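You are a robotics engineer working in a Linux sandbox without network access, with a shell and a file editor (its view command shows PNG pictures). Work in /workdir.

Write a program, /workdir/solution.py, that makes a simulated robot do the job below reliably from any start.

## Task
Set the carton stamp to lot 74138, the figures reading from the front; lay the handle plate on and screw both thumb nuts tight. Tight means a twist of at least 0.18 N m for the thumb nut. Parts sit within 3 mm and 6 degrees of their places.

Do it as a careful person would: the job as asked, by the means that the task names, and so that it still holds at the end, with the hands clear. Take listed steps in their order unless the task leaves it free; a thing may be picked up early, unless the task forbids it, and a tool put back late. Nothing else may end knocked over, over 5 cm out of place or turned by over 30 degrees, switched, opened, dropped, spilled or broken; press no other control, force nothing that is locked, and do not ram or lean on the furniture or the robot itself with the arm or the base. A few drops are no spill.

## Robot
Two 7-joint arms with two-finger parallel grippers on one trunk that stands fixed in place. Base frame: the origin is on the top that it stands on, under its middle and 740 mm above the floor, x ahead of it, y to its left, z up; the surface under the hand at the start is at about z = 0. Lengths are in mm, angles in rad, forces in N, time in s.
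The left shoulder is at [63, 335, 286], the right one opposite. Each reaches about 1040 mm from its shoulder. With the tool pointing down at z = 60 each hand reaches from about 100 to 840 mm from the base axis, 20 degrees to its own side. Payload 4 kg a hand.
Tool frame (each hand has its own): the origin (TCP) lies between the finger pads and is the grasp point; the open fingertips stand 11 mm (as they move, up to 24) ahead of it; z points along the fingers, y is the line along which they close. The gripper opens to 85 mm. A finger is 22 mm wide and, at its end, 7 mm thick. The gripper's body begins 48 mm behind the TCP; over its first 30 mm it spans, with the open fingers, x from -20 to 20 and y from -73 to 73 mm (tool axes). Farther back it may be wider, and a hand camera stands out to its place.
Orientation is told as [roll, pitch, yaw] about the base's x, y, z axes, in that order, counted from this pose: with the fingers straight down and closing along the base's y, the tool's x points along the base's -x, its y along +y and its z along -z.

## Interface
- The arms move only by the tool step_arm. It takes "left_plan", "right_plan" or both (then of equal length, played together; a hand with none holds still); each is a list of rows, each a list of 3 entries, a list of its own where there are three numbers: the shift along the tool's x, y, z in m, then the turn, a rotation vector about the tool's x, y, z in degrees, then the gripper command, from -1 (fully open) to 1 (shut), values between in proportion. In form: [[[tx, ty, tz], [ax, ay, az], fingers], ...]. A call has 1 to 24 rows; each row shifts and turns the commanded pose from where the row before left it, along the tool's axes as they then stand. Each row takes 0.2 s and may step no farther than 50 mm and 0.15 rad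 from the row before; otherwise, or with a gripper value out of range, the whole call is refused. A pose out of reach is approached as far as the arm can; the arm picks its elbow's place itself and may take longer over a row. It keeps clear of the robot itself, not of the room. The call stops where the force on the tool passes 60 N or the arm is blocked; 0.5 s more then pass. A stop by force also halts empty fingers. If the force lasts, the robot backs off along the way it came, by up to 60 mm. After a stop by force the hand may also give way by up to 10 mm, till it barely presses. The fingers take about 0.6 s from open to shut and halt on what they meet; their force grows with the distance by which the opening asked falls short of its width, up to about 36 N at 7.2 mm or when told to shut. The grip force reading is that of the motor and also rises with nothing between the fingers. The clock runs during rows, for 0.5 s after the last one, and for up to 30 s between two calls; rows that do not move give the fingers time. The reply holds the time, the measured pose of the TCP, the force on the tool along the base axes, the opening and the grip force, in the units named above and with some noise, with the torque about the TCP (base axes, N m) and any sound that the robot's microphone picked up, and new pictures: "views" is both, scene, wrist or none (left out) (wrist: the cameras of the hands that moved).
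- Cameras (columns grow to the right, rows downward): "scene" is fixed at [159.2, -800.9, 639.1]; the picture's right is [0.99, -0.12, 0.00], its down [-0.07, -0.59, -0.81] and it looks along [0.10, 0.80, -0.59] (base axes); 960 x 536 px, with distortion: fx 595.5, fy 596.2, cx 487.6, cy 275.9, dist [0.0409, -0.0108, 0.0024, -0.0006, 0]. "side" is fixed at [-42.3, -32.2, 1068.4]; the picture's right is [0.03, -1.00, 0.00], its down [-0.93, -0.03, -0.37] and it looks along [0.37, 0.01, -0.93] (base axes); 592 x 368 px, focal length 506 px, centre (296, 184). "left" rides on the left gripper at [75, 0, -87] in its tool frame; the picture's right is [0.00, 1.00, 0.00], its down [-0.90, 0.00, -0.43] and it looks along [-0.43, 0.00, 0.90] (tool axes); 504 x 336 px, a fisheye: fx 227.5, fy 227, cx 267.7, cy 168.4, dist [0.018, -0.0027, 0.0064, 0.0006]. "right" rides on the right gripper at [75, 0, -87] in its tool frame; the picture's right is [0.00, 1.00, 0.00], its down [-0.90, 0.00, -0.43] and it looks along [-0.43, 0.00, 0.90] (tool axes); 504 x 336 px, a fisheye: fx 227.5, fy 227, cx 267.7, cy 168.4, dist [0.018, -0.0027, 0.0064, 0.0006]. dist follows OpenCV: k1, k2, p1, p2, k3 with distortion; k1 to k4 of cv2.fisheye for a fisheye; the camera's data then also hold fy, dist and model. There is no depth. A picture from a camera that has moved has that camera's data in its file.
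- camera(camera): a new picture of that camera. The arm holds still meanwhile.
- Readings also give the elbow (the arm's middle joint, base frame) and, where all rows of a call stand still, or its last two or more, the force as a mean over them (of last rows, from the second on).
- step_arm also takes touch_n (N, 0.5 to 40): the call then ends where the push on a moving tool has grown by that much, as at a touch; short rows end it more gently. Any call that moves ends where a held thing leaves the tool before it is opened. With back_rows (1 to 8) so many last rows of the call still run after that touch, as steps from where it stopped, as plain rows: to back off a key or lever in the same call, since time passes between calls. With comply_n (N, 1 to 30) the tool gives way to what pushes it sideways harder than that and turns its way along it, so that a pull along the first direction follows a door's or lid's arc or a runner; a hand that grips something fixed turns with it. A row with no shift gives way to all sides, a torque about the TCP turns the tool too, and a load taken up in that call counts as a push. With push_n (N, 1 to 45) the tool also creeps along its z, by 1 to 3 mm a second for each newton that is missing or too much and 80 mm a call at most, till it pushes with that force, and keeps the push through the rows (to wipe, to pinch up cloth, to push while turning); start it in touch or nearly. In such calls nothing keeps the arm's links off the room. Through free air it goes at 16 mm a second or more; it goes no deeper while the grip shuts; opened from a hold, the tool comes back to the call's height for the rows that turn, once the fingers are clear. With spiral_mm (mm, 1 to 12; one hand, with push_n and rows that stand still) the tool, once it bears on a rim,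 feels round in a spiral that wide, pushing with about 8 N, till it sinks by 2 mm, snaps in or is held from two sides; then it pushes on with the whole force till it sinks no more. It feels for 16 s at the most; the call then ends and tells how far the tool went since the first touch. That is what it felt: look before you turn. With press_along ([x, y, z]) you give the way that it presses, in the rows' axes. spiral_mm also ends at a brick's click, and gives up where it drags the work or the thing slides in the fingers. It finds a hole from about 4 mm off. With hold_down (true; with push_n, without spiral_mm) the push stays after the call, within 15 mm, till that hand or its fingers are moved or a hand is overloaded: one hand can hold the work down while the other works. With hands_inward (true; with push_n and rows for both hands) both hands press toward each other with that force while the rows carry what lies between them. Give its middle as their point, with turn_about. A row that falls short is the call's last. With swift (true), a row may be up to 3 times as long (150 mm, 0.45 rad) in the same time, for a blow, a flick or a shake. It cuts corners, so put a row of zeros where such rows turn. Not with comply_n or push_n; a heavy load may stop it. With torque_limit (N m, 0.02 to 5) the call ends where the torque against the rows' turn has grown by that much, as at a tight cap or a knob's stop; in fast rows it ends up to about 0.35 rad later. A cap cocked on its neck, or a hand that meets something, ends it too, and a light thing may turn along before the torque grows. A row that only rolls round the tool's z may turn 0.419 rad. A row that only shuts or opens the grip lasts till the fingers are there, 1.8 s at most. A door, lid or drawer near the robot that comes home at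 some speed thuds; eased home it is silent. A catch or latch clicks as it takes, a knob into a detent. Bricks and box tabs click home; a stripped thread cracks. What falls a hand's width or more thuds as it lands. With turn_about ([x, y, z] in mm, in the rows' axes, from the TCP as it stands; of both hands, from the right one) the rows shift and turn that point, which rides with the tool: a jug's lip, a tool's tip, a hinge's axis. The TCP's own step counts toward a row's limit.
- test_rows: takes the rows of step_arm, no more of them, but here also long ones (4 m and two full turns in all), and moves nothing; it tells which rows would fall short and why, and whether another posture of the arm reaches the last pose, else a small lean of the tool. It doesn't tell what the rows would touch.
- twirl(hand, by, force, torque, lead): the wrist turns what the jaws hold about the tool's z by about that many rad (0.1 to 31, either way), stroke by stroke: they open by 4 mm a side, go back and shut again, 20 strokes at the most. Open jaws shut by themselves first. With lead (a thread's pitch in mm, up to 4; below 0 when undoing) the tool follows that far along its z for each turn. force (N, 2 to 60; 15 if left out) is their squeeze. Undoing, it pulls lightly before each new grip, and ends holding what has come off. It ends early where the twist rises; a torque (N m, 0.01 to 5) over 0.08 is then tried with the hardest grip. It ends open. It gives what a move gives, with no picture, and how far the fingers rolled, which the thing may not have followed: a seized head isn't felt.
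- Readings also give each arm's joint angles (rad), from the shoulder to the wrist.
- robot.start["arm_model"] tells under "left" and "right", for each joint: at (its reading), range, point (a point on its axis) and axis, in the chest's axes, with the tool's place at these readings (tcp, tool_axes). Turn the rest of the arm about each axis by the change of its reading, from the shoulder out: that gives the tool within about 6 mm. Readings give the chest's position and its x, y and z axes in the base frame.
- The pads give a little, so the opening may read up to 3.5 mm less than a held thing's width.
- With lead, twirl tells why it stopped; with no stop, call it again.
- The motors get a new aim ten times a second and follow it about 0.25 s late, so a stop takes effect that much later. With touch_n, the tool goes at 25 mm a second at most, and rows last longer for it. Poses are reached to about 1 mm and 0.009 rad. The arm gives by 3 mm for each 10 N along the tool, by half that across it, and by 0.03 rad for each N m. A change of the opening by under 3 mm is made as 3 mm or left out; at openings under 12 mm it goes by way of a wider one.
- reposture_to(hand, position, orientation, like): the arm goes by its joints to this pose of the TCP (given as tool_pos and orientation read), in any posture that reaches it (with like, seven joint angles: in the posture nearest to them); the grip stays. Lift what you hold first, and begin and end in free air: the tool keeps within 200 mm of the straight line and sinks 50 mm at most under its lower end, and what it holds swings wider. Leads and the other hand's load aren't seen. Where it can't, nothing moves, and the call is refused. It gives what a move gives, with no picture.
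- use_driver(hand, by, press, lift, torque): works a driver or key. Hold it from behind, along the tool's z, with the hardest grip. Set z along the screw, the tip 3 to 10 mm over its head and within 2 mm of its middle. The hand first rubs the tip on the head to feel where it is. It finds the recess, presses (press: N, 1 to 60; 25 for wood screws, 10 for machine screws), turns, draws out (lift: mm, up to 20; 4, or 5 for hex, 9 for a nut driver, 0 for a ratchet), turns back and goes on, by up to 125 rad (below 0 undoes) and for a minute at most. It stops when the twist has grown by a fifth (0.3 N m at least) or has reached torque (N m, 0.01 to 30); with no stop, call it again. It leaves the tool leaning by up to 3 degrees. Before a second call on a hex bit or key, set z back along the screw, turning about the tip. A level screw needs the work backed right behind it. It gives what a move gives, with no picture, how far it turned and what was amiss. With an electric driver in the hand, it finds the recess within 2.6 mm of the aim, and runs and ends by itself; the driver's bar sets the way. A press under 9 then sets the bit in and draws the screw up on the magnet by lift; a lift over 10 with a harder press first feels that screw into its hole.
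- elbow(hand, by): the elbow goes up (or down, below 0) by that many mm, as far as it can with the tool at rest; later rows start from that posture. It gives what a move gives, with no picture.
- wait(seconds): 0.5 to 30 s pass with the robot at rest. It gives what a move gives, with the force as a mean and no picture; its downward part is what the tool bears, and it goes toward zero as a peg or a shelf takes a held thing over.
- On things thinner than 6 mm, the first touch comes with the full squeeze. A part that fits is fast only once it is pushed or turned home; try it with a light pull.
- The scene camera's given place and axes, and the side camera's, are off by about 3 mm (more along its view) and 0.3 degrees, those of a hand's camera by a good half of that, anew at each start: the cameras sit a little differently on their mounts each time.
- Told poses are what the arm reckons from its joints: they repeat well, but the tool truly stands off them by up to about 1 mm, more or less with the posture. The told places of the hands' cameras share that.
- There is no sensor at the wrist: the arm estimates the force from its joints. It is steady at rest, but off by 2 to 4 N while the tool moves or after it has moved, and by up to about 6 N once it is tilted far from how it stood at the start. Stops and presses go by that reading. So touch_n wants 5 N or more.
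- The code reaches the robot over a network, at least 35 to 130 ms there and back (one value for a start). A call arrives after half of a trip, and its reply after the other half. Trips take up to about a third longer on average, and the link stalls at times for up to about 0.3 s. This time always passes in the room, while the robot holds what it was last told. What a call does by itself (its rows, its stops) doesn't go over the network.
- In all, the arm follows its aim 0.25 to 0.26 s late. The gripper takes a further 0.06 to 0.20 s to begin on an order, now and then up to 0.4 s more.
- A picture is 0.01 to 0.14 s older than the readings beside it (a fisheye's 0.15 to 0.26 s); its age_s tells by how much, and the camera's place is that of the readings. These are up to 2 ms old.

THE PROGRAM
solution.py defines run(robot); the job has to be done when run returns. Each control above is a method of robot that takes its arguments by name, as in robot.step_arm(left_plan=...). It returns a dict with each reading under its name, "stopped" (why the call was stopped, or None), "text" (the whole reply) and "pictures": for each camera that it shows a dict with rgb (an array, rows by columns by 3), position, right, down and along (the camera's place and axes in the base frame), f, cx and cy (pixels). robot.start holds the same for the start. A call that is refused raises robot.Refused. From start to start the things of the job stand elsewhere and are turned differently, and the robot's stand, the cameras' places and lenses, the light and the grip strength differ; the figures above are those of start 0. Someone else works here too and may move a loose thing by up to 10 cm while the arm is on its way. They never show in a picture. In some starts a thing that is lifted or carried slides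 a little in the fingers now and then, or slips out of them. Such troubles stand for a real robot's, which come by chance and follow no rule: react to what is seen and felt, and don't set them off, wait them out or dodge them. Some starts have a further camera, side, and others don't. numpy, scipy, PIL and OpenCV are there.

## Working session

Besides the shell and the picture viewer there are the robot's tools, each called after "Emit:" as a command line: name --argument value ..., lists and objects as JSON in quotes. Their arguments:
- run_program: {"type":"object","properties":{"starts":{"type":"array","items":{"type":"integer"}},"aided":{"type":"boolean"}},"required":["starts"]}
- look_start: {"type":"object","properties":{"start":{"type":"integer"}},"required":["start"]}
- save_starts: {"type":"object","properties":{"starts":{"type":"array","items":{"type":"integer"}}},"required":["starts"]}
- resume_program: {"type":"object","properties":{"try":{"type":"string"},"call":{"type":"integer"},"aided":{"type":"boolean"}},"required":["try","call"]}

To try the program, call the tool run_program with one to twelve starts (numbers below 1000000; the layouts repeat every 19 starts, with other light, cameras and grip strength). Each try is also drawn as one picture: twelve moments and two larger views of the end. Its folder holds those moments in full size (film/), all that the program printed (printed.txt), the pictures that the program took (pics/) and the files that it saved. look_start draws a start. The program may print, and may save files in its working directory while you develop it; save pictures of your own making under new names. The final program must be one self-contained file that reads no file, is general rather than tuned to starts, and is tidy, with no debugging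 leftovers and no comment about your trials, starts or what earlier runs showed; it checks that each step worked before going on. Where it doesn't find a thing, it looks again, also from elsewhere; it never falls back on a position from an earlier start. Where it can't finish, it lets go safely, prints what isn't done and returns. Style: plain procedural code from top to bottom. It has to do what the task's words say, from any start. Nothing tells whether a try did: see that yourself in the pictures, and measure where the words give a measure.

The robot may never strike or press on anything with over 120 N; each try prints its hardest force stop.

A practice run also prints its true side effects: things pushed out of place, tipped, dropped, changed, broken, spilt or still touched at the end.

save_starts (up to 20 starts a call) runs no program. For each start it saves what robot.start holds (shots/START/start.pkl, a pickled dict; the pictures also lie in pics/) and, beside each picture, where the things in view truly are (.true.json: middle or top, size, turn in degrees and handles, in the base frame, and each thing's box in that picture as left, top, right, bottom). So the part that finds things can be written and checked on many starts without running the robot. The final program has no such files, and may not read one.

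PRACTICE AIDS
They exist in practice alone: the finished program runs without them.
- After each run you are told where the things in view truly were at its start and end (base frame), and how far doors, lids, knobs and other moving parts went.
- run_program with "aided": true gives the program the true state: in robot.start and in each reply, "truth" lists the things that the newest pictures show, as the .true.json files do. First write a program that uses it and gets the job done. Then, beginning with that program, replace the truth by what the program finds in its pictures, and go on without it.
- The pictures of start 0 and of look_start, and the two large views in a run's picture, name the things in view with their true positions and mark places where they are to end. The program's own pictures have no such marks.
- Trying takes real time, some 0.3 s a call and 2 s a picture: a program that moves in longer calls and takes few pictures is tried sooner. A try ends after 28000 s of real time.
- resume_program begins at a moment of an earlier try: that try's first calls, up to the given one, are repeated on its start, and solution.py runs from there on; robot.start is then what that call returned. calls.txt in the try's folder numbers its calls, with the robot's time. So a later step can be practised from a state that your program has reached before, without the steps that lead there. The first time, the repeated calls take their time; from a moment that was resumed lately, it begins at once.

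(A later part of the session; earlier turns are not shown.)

```bash
cd /workdir; cat dev/p2_camera.py dev/p3_shapes.py
```

```text
# ---------------------------------------------------------------- hand cameras

NOMINAL_MOUNT = pose(about(Y, np.radians(-25.5)) @ about(Z, np.pi / 2), (75, 0, -87))
DISC = cv2.getStructuringElement(cv2.MORPH_ELLIPSE, (9, 9))
PAINTS = ("wood", "ivory", "red", "blue", "slate", "dark", "bore", "steel", "paper", "shade")


def above(values, limit, width):
    return np.clip((values - limit) / width, -1, 1)


def colours_of(rgb):
    """Warmth, greenness and lightness of each pixel."""
    red, green, blue = np.moveaxis(np.log(cv2.GaussianBlur(rgb.astype(np.float32), (0, 0), 0.9) + 4), 2, 0)
    return np.dstack([red - blue, green - (red + blue) / 2, (red + green + blue) / 3])


def table_colour(pictures):
    """The colour of the well-lit table, which fills most of the pictures."""
    colours = np.vstack([colours_of(picture["rgb"])[20:200:3, 90:420:3].reshape(-1, 3) for picture in pictures])
    colours = colours[colours[:, 2] > np.percentile(colours[:, 2], 40)]
    return np.median(colours[colours[:, 0] > np.percentile(colours[:, 0], 80) - 0.15], 0)


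def paint_maps(rgb, table):
    """How much each pixel looks like each paint, from -1 to 1; colours are judged against the table's."""
    warmth, green, light = np.moveaxis(colours_of(rgb) - table.astype(np.float32), 2, 0)
    lit = light[(np.abs(warmth) < 0.09) & (light > -0.7)]
    light = light - (np.percentile(lit, 65) if len(lit) > 3000 else 0)
    unprinted = cv2.morphologyEx(light, cv2.MORPH_CLOSE, DISC)
    around = cv2.morphologyEx(light, cv2.MORPH_CLOSE, np.ones((45, 45), np.uint8))
    reddish = np.minimum(above(0.15 * warmth - green, 0.13, 0.05), above(light, -2.6, 0.3))
    grey = above(-warmth, 0.13 + 0.1 * np.minimum(light, 0), 0.06)
    maps = dict(wood=[-grey, -reddish, above(light, -2.2, 0.3)],
                ivory=[grey, above(warmth, -0.35, 0.05), above(unprinted, -0.85, 0.25), -reddish],
                red=[reddish],
                blue=[above(-warmth, 0.48 - 0.13 * np.minimum(light, 0), 0.06), above(-green, -0.12, 0.05)],
                slate=[above(-warmth, 0.22, 0.08), above(-light, 0.05, 0.12), above(-green, -0.12, 0.05)],
                dark=[above(-warmth, 0.0, 0.12), above(-light, 0.5, 0.15), above(around - light, 0.25, 0.2)],
                bore=[above(cv2.morphologyEx(light, cv2.MORPH_BLACKHAT, np.ones((17, 17), np.uint8)), 0.3, 0.3), above(-light, 0.7, 0.3)],
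                steel=[grey, above(warmth, -0.5, 0.06), above(light, -0.45 + 0.5 * above(-warmth, 0.42, 0.05).clip(0), 0.25)],
                paper=[grey, above(unprinted, -0.45, 0.25), above(warmth, -0.45, 0.05)], shade=[-light])
    return np.dstack([np.min(maps[paint], 0) for paint in PAINTS])


def finger_boxes(gap):
    """The parts of the hand that its camera sees, in the tool frame."""
    tip, boxes = fingertip(gap), [box(np.eye(4), (0, 0, -95), (44, 90, 66))]
    for side in (1, -1):
        knee, hip = np.array([0, side * (gap / 2 + 16), tip - 44]), np.array([0, side * 45, -75])
        boxes += [box(np.eye(4), (0, side * (gap / 2 + 4), tip - 19), (23, 9, 39)),
                  box(np.eye(4), (0, side * (gap / 2 + 10), tip - 26), (20, 10, 36)),
                  box(np.eye(4), (knee + hip) / 2, (36, abs(knee[1] - hip[1]) + 28, knee[2] - hip[2] + 12))]
    return boxes


def uncovered(view, boxes):
    """A mask of the pixels that look at the table past all of the boxes."""
    height, width = view["rgb"].shape[:2]
    eye = view["camera"][:3, 3]
    ways = rays(view, np.dstack(np.meshgrid(np.arange(1, width, 3.0), np.arange(1, height, 3.0))))
    ends = eye + ways * (eye[2] / np.maximum(-ways[..., 2:], 0.1))
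    return cv2.resize((~blocked(eye, ends, boxes)).astype(np.float32), (width, height))


def view_of(hand, picture, tool, gap):
    """A picture with its lens, the pose of the tool that carried the camera, and maps made from it."""
    rgb = picture["rgb"]
    view = dict(hand=hand, tool=tool, gap=gap, rgb=rgb, focal=np.array([picture["f"], picture["fy"]]),
                centre=np.array([picture["cx"], picture["cy"]]), dist=np.array(picture["dist"]),
                camera=tool @ state[hand]["mount"], smooth=cv2.GaussianBlur(rgb.astype(np.float32), (0, 0), 0.6))
    view["unprinted"] = cv2.morphologyEx(view["smooth"], cv2.MORPH_CLOSE, DISC)
    lens = cv2.circle(np.zeros(rgb.shape[:2], np.float32), view["centre"].astype(int), 250, 1, -1)
    lens *= uncovered(view, [(tool @ frame, half) for frame, half in finger_boxes(gap)])
    view["open"] = cv2.erode(lens, np.ones((5, 5), np.uint8), borderValue=0)
    view["known"] = view["open"] * uncovered(view, stand_boxes() + arm_boxes("left")[:-1] + arm_boxes("right")[:-1])
    return view


def painted(view):
    """Add the paint maps to a view, without the walls and the leaflet, which are as pale as the types."""
    view["known"] = view["known"] * uncovered(view, world["tall"])
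    view["paints"] = paint_maps(view["rgb"], state[view["hand"]]["table"]) * view["known"][..., None]
    return view


def snap(hand):
    """A view from a hand's camera, once the arm has come to rest."""
    state["readings"] = state["robot"].wait(seconds=0.5)
    return view_of(hand, state["robot"].camera(camera=hand)["pictures"][hand], tool_of(hand), gap_of(hand))


def bend_of(view, angle):
    square, (a, b, c, d) = angle * angle, view["dist"]
    return 1 + square * (a + square * (b + square * (c + square * d)))


def project(view, points):
    """Pixels of points in the base frame."""
    local = (points - view["camera"][:3, 3]) @ view["camera"][:3, :3]
    radius = np.hypot(local[..., 0], local[..., 1]) + 1e-9
    angle = np.arctan2(radius, local[..., 2])
    return local[..., :2] * (angle * bend_of(view, angle) / radius)[..., None] * view["focal"] + view["centre"]


def rays(view, pixels):
    """Unit directions of pixels in the base frame."""
    flat = (pixels - view["centre"]) / view["focal"]
    radius = np.linalg.norm(flat, axis=-1) + 1e-9
    angle = radius
    for _ in range(6):
        angle = radius / bend_of(view, angle)
    local = np.concatenate([flat * (np.sin(angle) / radius)[..., None], np.cos(angle)[..., None]], -1)
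    return local @ view["camera"][:3, :3].T


def blocked(eye, points, boxes):
    """Whether a box stands between the eye (or each of many eyes) and each point."""
    hidden = np.zeros(np.broadcast_shapes(eye.shape, points.shape)[:-1], bool)
    for frame, half in boxes:
        start, way = (eye - frame[:3, 3]) @ frame[:3, :3], (points - eye) @ frame[:3, :3] + 1e-9
        one, two = (-half - start) / way, (half - start) / way
        enter, leave = np.minimum(one, two).max(-1), np.maximum(one, two).min(-1)
        hidden |= (enter < leave) & (enter < 0.998) & (leave > 0)
    return hidden


def look_at(target, distance, earlier=(), facing=None, but=()):
    """A view of a point from about that distance, from a direction unlike those of earlier views."""
    tilts = [np.zeros(3)] + [0.35 * sign * axis for axis in (X, Y) for sign in (1, -1)]
    turns = np.array([about(Z, yaw) @ rot(tilt) @ DOWN for yaw in np.arange(12) * np.pi / 6 for tilt in tilts])
    sights = unit(np.array([(0, 0.05, 1), (0, -0.3, 1), (0.45, -0.15, 1), (-0.45, -0.15, 1), (0, 0.3, 1)]))
    offsets = carry(NOMINAL_MOUNT, np.vstack([sights * distance, sights * (distance + 45)]))
    tools = pose(turns[:, None], target - np.einsum("tij,sj->tsi", turns, offsets)).reshape(-1, 4, 4)
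    eyes = spot(tools, NOMINAL_MOUNT[:3, 3])
    ways = unit(eyes - target)
    costs = 1.5 * np.abs(np.arccos(ways[:, 2]) - 0.5) + 1.2 * (np.pi - lean(tools))
    if facing is not None:
        costs = 4 * np.arccos(ways @ unit(facing)) + 0.5 * (np.pi - lean(tools))
    costs += 0.03 * (np.linalg.norm(eyes - target, axis=1) - distance)
    for view in earlier:
        costs += 8 * np.maximum(0.8 - np.arccos(np.clip(ways @ unit(view["camera"][:3, 3] - target), -1, 1)), 0)
    options = []
    for hand in HANDS:
        usable = in_reach(hand, tools) & (ways[:, 2] > 0.5) & (hand_clearance(tools, FULL_GAP, obstacles(hand)) > 18)
        total = costs + 4.0 * blocked(eyes, target, obstacles(hand, but))
        total += 0.3 * apart(tools, state[hand]["aim"])[1] * (not resting(hand))
        picks = np.flatnonzero(usable)[np.argsort(total[usable])][:40]
        if len(picks):
            cost, index, joints = best_path(hand, tools[picks, None], total[picks])
            options += [(cost, hand, tools[picks[index]], joints)] * int(np.isfinite(cost))
    for _, hand, tool, joints in sorted(options, key=lambda option: option[0]):
        try:
            rest(OTHER[hand])
            set_gap(hand, FULL_GAP)
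            go(hand, tool[None], joints)
            return painted(snap(hand))
        except Trouble as trouble:
            print(trouble)
    raise Trouble("no camera can be brought to look there")


# ---------------------------------------------------------------- shapes, and fitting them to pictures

def cuboid(width, depth, bottom, top, x=0.0, y=0.0):
    return np.array(list(itertools.product((x - width / 2, x + width / 2), (y - depth / 2, y + depth / 2), (bottom, top))))


def ring(diameter, z, x=0.0, y=0.0, sides=24):
    angles = np.arange(sides) * 2 * np.pi / sides
    return np.column_stack([x + diameter / 2 * np.cos(angles), y + diameter / 2 * np.sin(angles), np.full(sides, z)])


def lathe(*profile, x=0.0, y=0.0):
    """The corners of a round body, from its (diameter, z) pairs."""
    return np.vstack([ring(diameter, z, x, y) for diameter, z in profile])


def oblong(width, depth, z, x=0.0, y=0.0):
    return cuboid(width, depth, z, z, x, y)[[0, 4, 6, 2]]


def along_edge(a, b, normals, spacing):
    """Rows of point, direction, the two face normals and length, for pieces of an edge."""
    count = max(1, round(np.linalg.norm(b - a) / spacing))
    return [np.r_[a + (b - a) * (i + 0.5) / count, unit(b - a), normals[0], normals[1], np.linalg.norm(b - a) / count]
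            for i in range(count)]


def make_shape(parts, outlines=(), spacing=3.0, outline_paint=None):
    """A shape from convex parts (corners, paint) and flat outlines drawn on it, counter-clockwise from outside."""
    edges, patches, paints, planes = [], [], [], []
    for corners, paint in parts:
        hull = ConvexHull(corners)
        normals = hull.equations[:, :3]
        planes.append(np.unique(hull.equations.round(5), axis=0))
        for i, (triangle, neighbours) in enumerate(zip(hull.simplices, hull.neighbors)):
            for k, j in enumerate(neighbours):
                if i < j and normals[i] @ normals[j] < 0.9999:
                    edges += along_edge(*corners[np.delete(triangle, k)], normals[[i, j]], spacing)
        triangles = corners[hull.simplices]
        sides = triangles[:, 1:] - triangles[:, :1]
        areas = np.linalg.norm(np.cross(sides[:, 0], sides[:, 1]), axis=1) / 2
        order = np.lexsort(normals.round(3).T)
        count = int(areas.sum() / (1.6 * spacing) ** 2) + 12
        which = order[np.searchsorted(np.cumsum(areas[order]), (np.arange(count) + 0.5) * areas.sum() / count)]
        shares = np.outer(np.arange(count) + 0.5, [0.7548777, 0.5698403]) % 1
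        shares = np.where(shares.sum(1, keepdims=True) > 1, 1 - shares, shares)
        points = triangles[which, 0] + np.einsum("ns,nsi->ni", shares, sides[which])
        patches.append(np.column_stack([points, normals[which], np.full(count, areas.sum() / count)]))
        paints += [paint] * count
    for corners in outlines:
        normal = unit(np.cross(corners[1] - corners[0], corners[2] - corners[1]))
        for a, b in zip(corners, np.roll(corners, -1, 0)):
            edges += along_edge(a, b, (normal, normal), spacing)
            if outline_paint:
                patches.append(np.r_[(a + corners.mean(0)) / 2, normal, 25])
                paints.append(outline_paint)
    edges, patches = np.array(edges), np.vstack(patches)
    bare = ~inside(planes, patches[:, :3] + 0.3 * patches[:, 3:6])
    edges = edges[~inside(planes, edges[:, :3] + 0.1 * (edges[:, 6:9] + edges[:, 9:12]))]
    return dict(edges=edges, patches=patches[bare], paints=np.array(paints)[bare], planes=planes,
                corners=[corners for corners, _ in parts])


def inside(planes, points):
    return np.any([(points @ part[:, :3].T + part[:, 3]).max(-1) < 0 for part in planes], 0)


def hidden_by(planes, eye, points):
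    """Whether one of the convex parts stands between the eye and each point."""
    hidden = np.zeros(len(points), bool)
    for part in planes:
        start, speed = part[:, :3] @ eye + part[:, 3] + 0.2, (points - eye) @ part[:, :3].T + 1e-9
        crossing = -start / speed
        enter, leave = np.where(speed < 0, crossing, -np.inf).max(1), np.where(speed > 0, crossing, np.inf).min(1)
        hidden |= (enter < leave) & (enter < 1) & (leave > 0)
    return hidden


def sample(image, pixels):
    flat = pixels.reshape(len(pixels), -1, 2).astype(np.float32)
    return cv2.remap(image, flat, None, cv2.INTER_LINEAR).reshape(pixels.shape[:-1] + image.shape[2:])


def seen_edges(shape, frame, view, screens):
    """The pieces of edge that a view shows of the shape in that pose."""
    edges, eye = shape["edges"], view["camera"][:3, 3]
    local = spot(inverse(frame), eye)
    sights = unit(local - edges[:, :3])
    one, two = (sights * edges[:, 6:9]).sum(1), (sights * edges[:, 9:12]).sum(1)
    sharp = (edges[:, 6:9] * edges[:, 9:12]).sum(1)
    sharp = (sharp < 0.6) | (sharp > 0.9999)
    edges = edges[((one * two < 0) | (sharp & (np.minimum(one, two) > 0.15))) & (np.maximum(one, two) > 0.15 * sharp)]
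    points = carry(frame, edges[:, :3])
    shown = ~hidden_by(shape["planes"], local, edges[:, :3]) & ~blocked(eye, points, screens)
    return edges[shown & (sample(view["open"], project(view, points)) > 0.99)] if len(edges) else edges


def edge_offsets(shape, frame, view, reach, screens=()):
    """For each visible piece of edge: its point, its normal in the picture, how far off the picture's edge lies, and its strength."""
    edges = seen_edges(shape, frame, view, screens)
    if not len(edges):
        return edges, edges[:, :3], edges[:, :2], edges[:, 0], edges[:, 0]
    points = carry(frame, edges[:, :3])
    pixels = project(view, points)
    along = project(view, points + edges[:, 3:6] @ frame[:3, :3].T * 0.1) - pixels
    length = np.linalg.norm(along, axis=1) * 10 * edges[:, 12]
    along = unit(along)
    across = along[:, ::-1] * [-1, 1]
    steps = np.arange(-reach - 1, reach + 1.1, 0.5)
    grid = pixels[:, None, None] + steps[:, None, None] * across[:, None, None] + np.array([[-1], [0], [1]]) * along[:, None, None]
    printed = edges[:, 2, None, None] > shape.get("print_above", np.inf)
    profile = np.where(printed, sample(view["unprinted"], grid).mean(2), sample(view["smooth"], grid).mean(2))
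    slopes = np.linalg.norm(profile[:, 2:] - profile[:, :-2], axis=2)
    peaks = (slopes[:, 1:-1] >= slopes[:, 2:]) & (slopes[:, 1:-1] >= slopes[:, :-2])
    contrast = slopes[:, 1:-1] / (profile[:, 2:-2].mean(2) + 25)
    strength = peaks * contrast ** 2 / (contrast ** 2 + 0.08 ** 2)
    best = (strength * np.exp(-(steps[2:-2] / reach) ** 2 / 1.5)).argmax(1)
    before, peak, after = (slopes[np.arange(len(best)), best + i] for i in range(3))
    offsets = steps[2:-2][best] + np.clip(0.25 * (after - before) / (2 * peak - before - after + 1e-6), -0.25, 0.25)
    return edges, points, across, offsets, strength[np.arange(len(best)), best] * np.minimum(length, 6)


def motion_rates(view, points, across, frame):
    """How fast the points cross their edges in the picture as the frame shifts along and turns about its own axes."""
    pixels = project(view, points)
    rates = np.column_stack([((project(view, points + 0.01 * axis) - pixels) * across).sum(1) * 100 for axis in frame[:3, :3].T])
    return np.hstack([rates, np.cross(carry(inverse(frame), points), rates)])


def align(shape, frame, views, reaches=(4, 3, 2, 2, 1.5, 1.5), slack=(30, 30, 30, 1, 1, 1), screens=(), axes=np.eye(3)):
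    """Fit a shape's edges to the pictures; slack tells how far it may be off along and about the given axes.

    Returns the pose and the share of the edges' length that is found in the pictures."""
    first, basis = frame, np.kron(np.eye(2), axes.T @ frame[:3, :3])
    stiffness = basis.T / np.square(slack) @ basis
    for reach in reaches:
        away = inverse(first) @ frame
        matrix, pull = stiffness, -stiffness @ np.r_[away[:3, 3], rotvec(away[:3, :3])]
        found = total = 1e-6
        for view in views:
            edges, points, across, offsets, strength = edge_offsets(shape, frame, view, reach, screens)
            weights = 0.1 * strength / (1 + (3 * offsets / reach) ** 2)
            rates = motion_rates(view, points, across, frame)
            matrix, pull = matrix + rates.T * weights @ rates, pull + rates.T @ (weights * offsets)
            found += (strength * np.exp(-offsets ** 2)).sum()
            total += np.minimum(edges[:, 12] * view["focal"][0] / np.linalg.norm(points - view["camera"][:3, 3], axis=1), 6).sum()
        step = np.linalg.solve(matrix, pull)
        frame = frame @ pose(rot(step[3:]), step[:3])
    return frame, found / max(total, 20)


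def calibrate(hand, views):
    """Find how the camera really sits on its hand from where it sees the open finger pads."""
    outline, edges = np.array([(9.6, 50.1, 1), (9.6, 50.1, 8.8), (9.6, 42.1, 8.8), (-9.6, 42.1, 8.8), (-9.6, 42.1, -21)]), []
    for line in (outline, outline * [1, -1, 1]):
        for a, b in zip(line, line[1:]):
            edges += along_edge(a, b, (-Z, -Z), 1.5)
    pads = dict(edges=np.array(edges), planes=[])
    own = [dict(view, camera=NOMINAL_MOUNT, open=np.ones_like(view["open"])) for view in views]
    fits = [align(pads, shift(*guess), own, (5, 4, 3, 2, 1.5, 1.5), (5, 5, 5, 1e-4, 1e-4, 1e-4))
            for guess in itertools.product((-3, 0, 3), repeat=3)]
    state[hand]["mount"] = inverse(max(fits, key=lambda fit: fit[1])[0]) @ NOMINAL_MOUNT
    for view in views:
        view["camera"] = view["tool"] @ state[hand]["mount"]


def paint_score(shape, frames, views):
    """For many poses of a shape, how well the pictures show its paints where its faces would be."""
    patches, channel = shape["patches"], np.array([PAINTS.index(paint) for paint in shape["paints"]])
    points = carry(frames, patches[:, :3]).astype(np.float32)
    normals = (patches[:, 3:6] @ np.swapaxes(frames[:, :3, :3], 1, 2)).astype(np.float32)
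    doubt = 0.25 + 0.75 * normals[..., 2].clip(0)  # upright faces take on the table's colour
    total = 0
    for view in views:
        facing = np.einsum("hpi,hpi->hp", unit(view["camera"][:3, 3].astype(np.float32) - points), normals).clip(0)
        height, width = view["open"].shape
        column, row = np.moveaxis(project(view, points).round().astype(int).clip(0, (width - 1, height - 1)), 2, 0)
        match = view["paints"][row, column, channel]
        total = total + (facing * np.where(match < 0, 1.4 * doubt * match, match)) @ patches[:, 6]
    return total / len(views) / (patches[:, 6].sum() / 4)


def lowest(shape, frames):
    return (frames[..., 2, :3] @ np.vstack(shape["corners"]).T).min(-1) + frames[..., 2, 3]


def search(shape, frames, views, step, turn, count=8):
    """From many guesses, climb to the few distinct poses that suit the pictures' paints best."""
    random = np.random.default_rng(0)
    scores = np.concatenate([paint_score(shape, frames[i:i + 1000], views) for i in range(0, len(frames), 1000)])
    for keep, scale in ((160, 1), (120, 1), (90, 0.7), (60, 0.7), (45, 0.5), (36, 0.4), (30, 0.3), (30, 0.2)):
        best = np.argsort(-scores)[:keep]
        frames, scores = frames[best], scores[best]
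        trials = np.repeat(frames[:, None], 7, 1)
        trials[..., :3, 3] += random.normal(size=trials.shape[:2] + (3,)) * step * scale
        trials[..., :3, :3] = rot(random.normal(size=trials.shape[:2] + (3,)) * turn * scale) @ trials[..., :3, :3]
        trials[..., 2, 3] -= np.minimum(lowest(shape, trials) + 1, 0)
        tried = paint_score(shape, trials.reshape(-1, 4, 4), views).reshape(len(frames), -1)
        better = tried.max(1) > scores
        frames[better], scores[better] = trials[better, tried[better].argmax(1)], tried[better].max(1)
    found = []
    for frame in frames[np.argsort(-scores)]:
        if all(apart(frame, other)[0] > 1.5 * np.max(step) or apart(frame, other)[1] > 2 * np.max(turn) for other in found):
            found.append(frame)
    return found[:count]
```

```bash
cd /workdir; cat dev/p4_things.py
```

```text
# ---------------------------------------------------------------- the things of the job

SLOT_PITCH, STUD_SPAN, HOLDER_TOP, STUD_TOP = 21.0, 80.0, 28.0, 69.0
LEAFLET_SLOPE = pose(about(X, np.radians(60.5)))
SHAPES = dict(
    type=dict(make_shape([(cuboid(19.3, 25.7, 1.8, 19.4), "ivory"), (cuboid(15.2, 19.6, -17.6, 1.8), "ivory"),
                          (cuboid(14.2, 18.2, -19.4, -17.6), "red")]), print_above=2),
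    nut=make_shape([(lathe((27.8, -3.5), (27.8, 7.5)), "dark"), (lathe((19, -7.5), (19, -3.5)), "dark")],
                   [ring(8, 7.5, sides=12), ring(8, -7.5, sides=12)[::-1]], outline_paint="bore"),
    plate=make_shape([(cuboid(192, 26.2, -32, -24.3), "steel"), (lathe((21, -24.3), (17.5, -10)), "red"),
                      (lathe((17.5, -10), (17.5, -5), (30, 10), (32, 17), (30.4, 24), (22, 30), (10, 32)), "red")],
                     [ring(8.2, z, x, sides=12)[::way] for x in (-STUD_SPAN, STUD_SPAN) for z, way in ((-24.3, 1), (-32, -1))], 4),
    holder=make_shape([(cuboid(192, 36.2, -5, 0), "steel")], [oblong(16.5, 20.4, 0, SLOT_PITCH * i) for i in range(-2, 3)]),
    cradle=make_shape([(cuboid(236, 96, 0, 23), "blue")], spacing=6),
    board=make_shape([(cuboid(210, 150, 0, 8), "slate")], spacing=6),
    rack=make_shape([(cuboid(210, 130, 0, 8), "slate"), (cuboid(192, 112, 8, 22), "wood")], spacing=6),
    leaflet=make_shape([(carry(LEAFLET_SLOPE, cuboid(420, 305, -1, 0, y=152.5)), "paper")], spacing=12))
FIGURES = {  # the middle lines of the printed strokes
    "0": [[(0, 7.6), (-2.6, 6.5), (-3.6, 3), (-3.6, -0.5), (-2.6, -4), (0, -5), (2.6, -4), (3.6, -0.5), (3.6, 3), (2.6, 6.5), (0, 7.6)]],
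    "1": [[(-3.3, 5), (0.5, 7.6), (0.5, -4.7)], [(-3.8, -4.7), (4.2, -4.7)]],
    "2": [[(-3.6, 5), (-2.3, 7), (0, 7.6), (2.6, 6.8), (3.5, 4.5), (2, 2), (-2, -1.5), (-3.7, -4.7), (4, -4.7)]],
    "3": [[(-3.5, 5.2), (-2, 7.2), (0, 7.6), (2.6, 7), (3.5, 4.7), (2.3, 2.3), (-0.5, 1.5)],
          [(-0.5, 1.5), (2.7, 0.6), (3.9, -2), (2.7, -4.4), (0, -5), (-2.4, -4.4), (-3.7, -2.5)]],
    "4": [[(2.4, -5.2), (2.4, 7.8), (-4.3, -1.9), (4.6, -1.9)]],
    "5": [[(3.5, 7.5), (-2.9, 7.5), (-3.3, 1.6), (0.5, 3.2), (3, 2), (3.9, -1), (2.8, -4.2), (0, -5), (-2.3, -4.4), (-3.6, -2.6)]],
    "7": [[(-4, 7.5), (4, 7.5), (0.5, 1.5), (-1, -5.2)]],
    "8": [[(0, 1.6), (-2.7, 2.6), (-3.5, 5), (-2.4, 7.1), (0, 7.7), (2.4, 7.1), (3.5, 5), (2.7, 2.6), (0, 1.6)],
          [(0, 1.6), (-3, 0.5), (-3.9, -2), (-2.7, -4.4), (0, -5.1), (2.7, -4.4), (3.9, -2), (3, 0.5), (0, 1.6)]]}
LEVEL, RESTING = (20, 20, 1, 1e-3, 1e-3, 0.3), (20, 20, 0.15, 1e-3, 1e-3, 0.5)
CELL = 3.0
FLOOR = np.dstack(np.meshgrid(np.arange(0, 850, CELL), np.arange(-800, 800, CELL), indexing="ij"))


def floor_map(views, z):
    """The paints on a level plane, averaged over the views with the nearer ones counting more, and where they are known."""
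    points, total, weight = np.dstack([FLOOR, np.full(FLOOR.shape[:2], z)]), 0, 0
    for view in views:
        pixels = project(view, points)
        nearness = (400 / np.linalg.norm(points - view["camera"][:3, 3], axis=2))[..., None] ** 4
        total = total + nearness * sample(view["paints"], pixels)
        weight = weight + nearness * sample(view["known"], pixels)[..., None]
    return dict(zip(PAINTS, np.moveaxis(total / (weight + 0.03), 2, 0).astype(np.float32)), known=weight[..., 0] > 0.02)


def matches(paint, size, band, count, hollow=False):
    """The places and turns at which a map best shows an oblong (or its rim alone) against its surroundings."""
    reach = int((np.hypot(*size) / 2 + band) / CELL) + 1
    offsets = np.dstack(np.meshgrid(*[np.arange(-reach, reach + 1) * CELL] * 2, [0], indexing="ij"))
    yaws, responses = np.linspace(-np.pi, 0, 48 if size[0] > 60 else 4, endpoint=False), []
    for yaw in yaws:
        beyond = (np.abs(offsets @ about(Z, yaw))[..., :2] - np.array(size) / 2).max(2)
        inner, outer = (beyond <= 0) & (beyond > -band), (beyond > 0) & (beyond < band)
        outer |= hollow & (beyond <= -band) & (beyond > -2 * band)
        responses.append(cv2.filter2D(paint, -1, inner / inner.sum() - outer / outer.sum()) / 2)
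    return peaks_of(np.max(responses, 0), yaws[np.argmax(responses, 0)], count)


def dark_discs(shade, count):
    """The places at which a map shows a disc of a nut's size that is darker than what lies on every side of it."""
    offsets = np.dstack(np.meshgrid(*[np.arange(-8, 9) * CELL] * 2))
    radius, steps = np.linalg.norm(offsets, axis=2), []
    for angle in np.arange(8) * np.pi / 4:
        sector = np.cos(heading(offsets) - angle) > 0.9
        inner, outer = sector & (np.abs(radius - 9) < 3.5), sector & (np.abs(radius - 20) < 3.5)
        steps.append(cv2.filter2D(shade, -1, inner / inner.sum() - outer / outer.sum()))
    return peaks_of(np.tanh(4 * np.sort(steps, 0)[:4].mean(0)), np.zeros(shade.shape), count)


def peaks_of(match, yaw, count):
    peaks = np.argwhere(match == ndimage.maximum_filter(match, 7))
    peaks = peaks[np.argsort(-match[tuple(peaks.T)])[:count]]
    return [(match[i, j], pose(about(Z, yaw[i, j]), (*FLOOR[i, j], 0))) for i, j in peaks]


def find_furniture(kind, views, guesses):
    """The best of several guesses at a big thing on the table, fitted to the views."""
    fits = [(*align(SHAPES[kind], frame, views, (6, 5, 4, 3, 2, 2, 1.5), LEVEL), match) for match, frame in guesses]
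    frame, quality, match = max(fits, key=lambda fit: fit[1] + fit[2])
    dbg(kind, frame[:3, 3], np.degrees(heading(frame[:3, 0])).round(1), np.array([quality, match]), np.array([f[1] + f[2] for f in fits]))
    if quality < 0.25 or match < 0.2:
        raise Trouble(f"the {kind} is not found")
    return frame


def walls(floor):
    """Walls are taken to stand where the table ends, ahead and to the left."""
    wood, boxes = ndimage.binary_opening(floor["wood"] > 0.2, np.ones((5, 5))), []
    for axis in (0, 1):
        end = FLOOR[..., axis].mean(1 - axis)[np.flatnonzero(wood.sum(1 - axis) * CELL > 90)].max()
        boxes.append(box(np.eye(4), np.eye(3)[axis] * (end + 40) + 500 * Z, 3000 - 2900 * np.eye(3)[axis]))
    return boxes


def footprint(boxes, margin):
    """The cells of the floor map that lie under or near the boxes."""
    points = np.dstack([FLOOR, np.zeros(FLOOR.shape[:2])])
    return np.any([box_distance(points + frame[2, 3] * Z, frame, half) < margin for frame, half in boxes], 0)


def clutter(views):
    """Boxes round whatever else lies on the table."""
    floor = floor_map(views, 30)
    other = floor["known"] & (floor["wood"] < -0.5) & ~footprint(world["low"] + world["tall"], 35) & (FLOOR[..., 0] > 60)
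    labels, count = ndimage.label(ndimage.binary_opening(other, np.ones((15, 15))))
    cells = [FLOOR[labels == i + 1] for i in range(count)]
    oblongs = [cv2.minAreaRect(part.astype(np.float32)) for part in cells]
    return [box(pose(about(Z, np.radians(angle)), (*centre, 40)), (0, 0, 0), (*size, 80)) for centre, size, angle in oblongs]


def facing_paint(frame, points, paint, views):
    """Of a pose and its half turn, the one that has the points on that paint."""
    frames = (frame, frame @ pose(about(Z, np.pi)))
    return max(frames, key=lambda turned: sum(sample(view["paints"], project(view, carry(turned, points)))[:, PAINTS.index(paint)].sum() for view in views))


def map_furniture(views):
    """Find the cradle with the holder, the rack, the parts board and the leaflet, and note them as obstacles."""
    floor = floor_map(views, 8)
    cradle = find_furniture("cradle", views, matches(floor_map(views, 23)["blue"], (236, 96), 20, 2))
    board = find_furniture("board", views, matches(floor["slate"] * (floor["blue"] < 0.8), (210, 150), 20, 4))
    rack = find_furniture("rack", views, matches(-floor["wood"], (210, 130), 9, 4, hollow=True))
    leaflet = find_furniture("leaflet", views, [(match, frame @ pose(about(Z, np.pi * (frame[0, 1] < 0))) @ shift(0, -50, 0))
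                                                for match, frame in matches(floor["paper"], (420, 100), 20, 6)])
    holder = max((align(SHAPES["holder"], cradle @ shift(x, y, HOLDER_TOP), views, (3, 2, 2, 1.5), LEVEL)
                  for x, y in itertools.product((-4, 0, 4), repeat=2)), key=lambda fit: fit[1])[0]
    holder[2, 3] = HOLDER_TOP
    holder = facing_paint(holder, oblong(12, 1, 0, y=-15), "red", views)
    board = facing_paint(board, oblong(110, 36, 18, y=35), "wood", views)
    board[2, 3] = rack[2, 3] = 0
    world.update(holder=holder, rack=rack)
    world["tall"] = [box(leaflet @ LEAFLET_SLOPE, (0, 153, -10), (426, 312, 26)), box(leaflet, (0, 140, 60), (426, 120, 120))]
    world["tall"] += walls(floor_map(views, 0))
    world["low"] = [box(holder, (0, 0, -16.5), (236, 96, 23)), box(holder, (0, 0, -8), (192, 36, 16)),
                    box(rack, (0, 0, 4), (210, 130, 8)), box(rack, (0, 0, 11), (192, 112, 22)), box(rack, (0, 0, 5.6), (170, 90, 11.2)),
                    box(board, (0, 0, 4), (210, 150, 8))]
    for side in (1, -1):
        world["low"] += [box(holder, (side * STUD_SPAN, 0, 20.5), (7, 7, 41)), box(board, (side * 55, 35, 9), (10, 50, 18)),
                         box(board, (side * 35, -40, 9), (6, 6, 18))]
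    for view in views:
        painted(view)
    world["clutter"] = clutter(views)
    world["low"] += world["clutter"]


def thing_boxes(thing):
    frame = thing["frame"]
    if thing["kind"] == "nut":
        return [box(frame @ pose(about(Z, i * np.pi / 3)), (0, 0, 0), (25, 14, 15)) for i in range(3)]
    return [box(frame, (corners.max(0) + corners.min(0)) / 2, np.ptp(corners, axis=0)) for corners in SHAPES[thing["kind"]]["corners"]]


def guessed_turns(kind):
    """Ways in which a loose thing may stand, lie or lean."""
    tilts, yaws = dict(type=((0, 40, 90, 135, 180), 18), nut=((0, 20, 45, 90, 180), 8), plate=((0, 90), 24))[kind]
    turns = [about(Z, 2 * np.pi * i / yaws) @ about(axis, np.radians(tilt)) for tilt in tilts for i in range(yaws)
             for axis in ((X, Y) if kind == "type" and tilt % 180 else (X,))
             if tilt % 180 or (i < yaws / 2 and kind != "nut") or i == 0]
    return np.array(turns)


def levelled(frame):
    """The pose with its most nearly upright axis set upright."""
    upright = np.arange(3) == np.abs(frame[2, :3]).argmax()
    up = frame[:3, :3] @ upright * np.sign(frame[2, :3] @ upright)
    turn = rot(unit(np.cross(up, Z)) * np.arccos(min(up[2], 1)))
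    return pose(turn @ frame[:3, :3], frame[:3, 3])


def supports(place, radius):
    """The heights at which a thing could rest at that place."""
    found = [(box_distance(np.r_[place[:2], frame[2, 3]], frame, half * [1, 1, 100]), frame[2, 3] + half[2]) for frame, half in world["low"]]
    return {round(top, 1) for distance, top in found if distance < radius} | ({0} if min(found)[0] > -radius else set())


def boxes_of(but=()):
    """The low furniture and the loose things as boxes."""
    return world["low"] + [part for thing in world["things"] if not any(thing is other for other in but) for part in thing_boxes(thing)]


def refit(kind, guesses, views, but=()):
    """Fit a loose thing's edges from each guess, both freely and resting level: the best pose and its quality."""
    shape, fits = SHAPES[kind], []
    screens = [(frame, half) for frame, half in boxes_of(but) if box_distance(guesses[0][:3, 3], frame, half) < 150]
    for guess in guesses:
        fits.append((*align(shape, guess, views, (5, 4, 3, 2, 2, 1.5), screens=screens), 0.0))
        for level in (levelled(guess), levelled(fits[-1][0])):
            for height in supports(level[:3, 3], 60 if kind == "plate" else 8):
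                rise = height - lowest(shape, level)
                if abs(rise) < 8:
                    fit = align(shape, shift(0, 0, rise) @ level, views, (4, 3, 2, 2, 1.5), RESTING, screens)
                    fits.append((*fit, 0.13 if kind == "type" and level[2, 2] > 0.9 else 0.05))
    frames, quality, bonus = (np.array(column) for column in zip(*fits))
    best = np.argmax(quality + bonus + 0.3 * paint_score(shape, frames, views) + 0.04 * np.minimum(lowest(shape, frames) + 1.5, 0))
    return frames[best], quality[best]


def poses_near(kind, place):
    """Guesses at the pose of a loose thing near a place."""
    offsets = np.array(list(itertools.product((-7, 0, 7), repeat=3)))[::1 if kind == "nut" else 2]
    frames = pose(guessed_turns(kind)[:, None], place + offsets).reshape(-1, 4, 4) @ shift(0, 0, -14 * (kind == "plate"))
    frames[:, 2, 3] -= np.minimum(lowest(SHAPES[kind], frames), 0)
    return frames


def locate(kind, place, views, but=()):
    """The pose of a loose thing near a place, and how well the views agree with it."""
    return refit(kind, search(SHAPES[kind], poses_near(kind, place), views, 3, 0.07 if kind == "plate" else 0.15), views, but)


def middle(thing):
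    """The point by which a thing is sought and looked at: the plate's knob, or else its centre."""
    return spot(thing["frame"], (0, 0, 14 * (thing["kind"] == "plate")))


def showing(views, place, but=()):
    """The views in which a place can be seen, the nearest first."""
    boxes = [part for part in boxes_of(but) if box_distance(place, *part) > 12]
    views = [view for view in views if sample(view["known"], project(view, place + cuboid(20, 20, 0, 0))).mean() > 0.7
             and not blocked(view["camera"][:3, 3], place, boxes)]
    return sorted(views, key=lambda view: np.linalg.norm(view["camera"][:3, 3] - place))


def blobs(kind, views, near):
    """Places where the views show a patch of a kind's paint and size, with how clearly they do."""
    heights, sunk = dict(type=((20, 39, 50), 15), nut=((13, 21), 5), plate=((22, 45, 66), 10))[kind]
    spots, found = [], []
    for z in heights:
        floor = floor_map(views, z)
        peaks = dark_discs(floor["shade"], 30) if kind == "nut" else matches(floor["red"], [15 if kind == "type" else 28] * 2, 10, 30)
        peaks += matches(floor["ivory"], (20, 20), 10, 30) if kind == "type" else []
        spots += [(match, frame[:3, 3] + (z - sunk) * Z) for match, frame in peaks]
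    for match, place in sorted(spots, key=lambda spot: -spot[0]):
        wanted = place[1] > -700 if near is None else np.linalg.norm((place - near)[:2]) < 150
        if match > 0.3 and wanted and all(np.linalg.norm(place - other) > 14 for _, other in found):
            found.append((match, place))
    return found[:40]


def is_taken(place):
    """Whether something that is already known stands at a place."""
    boxes = [part for thing in world["things"] for part in thing_boxes(thing)] + world["tall"] + world["clutter"]
    return min(box_distance(place, *part) for part in boxes + [box(world["holder"], (0, 0, -12), (192, 40, 34))]) < 4


def sightings(kind, views, count, near=None):
    """So many of the likeliest places of things of a kind that are not yet known, as rough records."""
    shape, rough, found = SHAPES[kind], [], []
    for match, place in blobs(kind, views, near):
        seeing = [] if is_taken(place) else showing(views, place)[:3]
        if seeing:
            rough.append((match + 0.5 * paint_score(shape, poses_near(kind, place)[::2], seeing).max(), match, place, seeing))
    for _, match, place, seeing in sorted(rough, key=lambda entry: -entry[0]):
        if len(found) < count + 3 and all(np.linalg.norm(place - middle(thing)) > 20 for thing in found):
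            frame, quality = locate(kind, place, seeing)
            paint = paint_score(shape, frame[None], seeing)[0]
            thing = dict(kind=kind, frame=frame, score=match + max(paint, 0.1) * min(quality, 0.55) * 2, dbg=(match, paint, quality, len(seeing)))
            if not is_taken(middle(thing)) and all(np.linalg.norm(middle(thing) - middle(other)) > 18 for other in found):
                found.append(thing)
    return sorted(found, key=lambda thing: -thing["score"])[:count]


def figure_picture(strokes):
    """A type's top as it should look, two pixels to the mm."""
    picture = np.zeros((22 * 8 + 4, 15 * 8 + 4), np.float32)
    for line, width in [(line, 17) for line in strokes] + [([(-6.3, -10.2), (6.3, -10.2)], 9)]:
        cv2.polylines(picture, [(np.array(line) * [8, -8] + [62, 82]).astype(np.int32)], False, 1, width)
    return -cv2.GaussianBlur(picture, (0, 0), 5)[2::4, 2::4]


def read_figure(frame, views):
    """The figure on a type's top (None if it is unclear), and the type's pose with y toward the figure's head."""
    across, down = np.meshgrid(np.arange(-19, 20) / 2, np.arange(-24, 29) / 2)
    face = np.dstack([across, -down, np.full(across.shape, 19.4)])
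    frames, scores, weight = (frame, frame @ pose(about(Z, np.pi))), np.zeros((2, len(FIGURES))), 1e-6
    for view in views:
        sight = view["camera"][:3, 3] - frame[:3, 3]
        worth = max(unit(sight) @ frame[:3, 2] - 0.3, 0) * (170 / np.linalg.norm(sight)) ** 2
        if worth and sample(view["open"], project(view, carry(frame, face))).min() > 0.9:
            weight += worth
            for i, turned in enumerate(frames):
                seen = np.log(sample(view["smooth"], project(view, carry(turned, face))).sum(2) + 20)
                ink = -cv2.morphologyEx(seen, cv2.MORPH_BLACKHAT, np.ones((9, 9), np.uint8))
                scores[i] += [worth * cv2.matchTemplate(ink, figure_picture(strokes), cv2.TM_CCOEFF_NORMED).max() for strokes in FIGURES.values()]
    turn, index = np.unravel_index(scores.argmax(), scores.shape)
    second, best = np.sort(scores.ravel())[-2:] / weight
    dbg("figure", list(FIGURES)[index], np.array([best, second, weight]))
    return list(FIGURES)[index] if best > 0.66 and best > second + 0.04 and weight > 0.15 else None, frames[turn]
```

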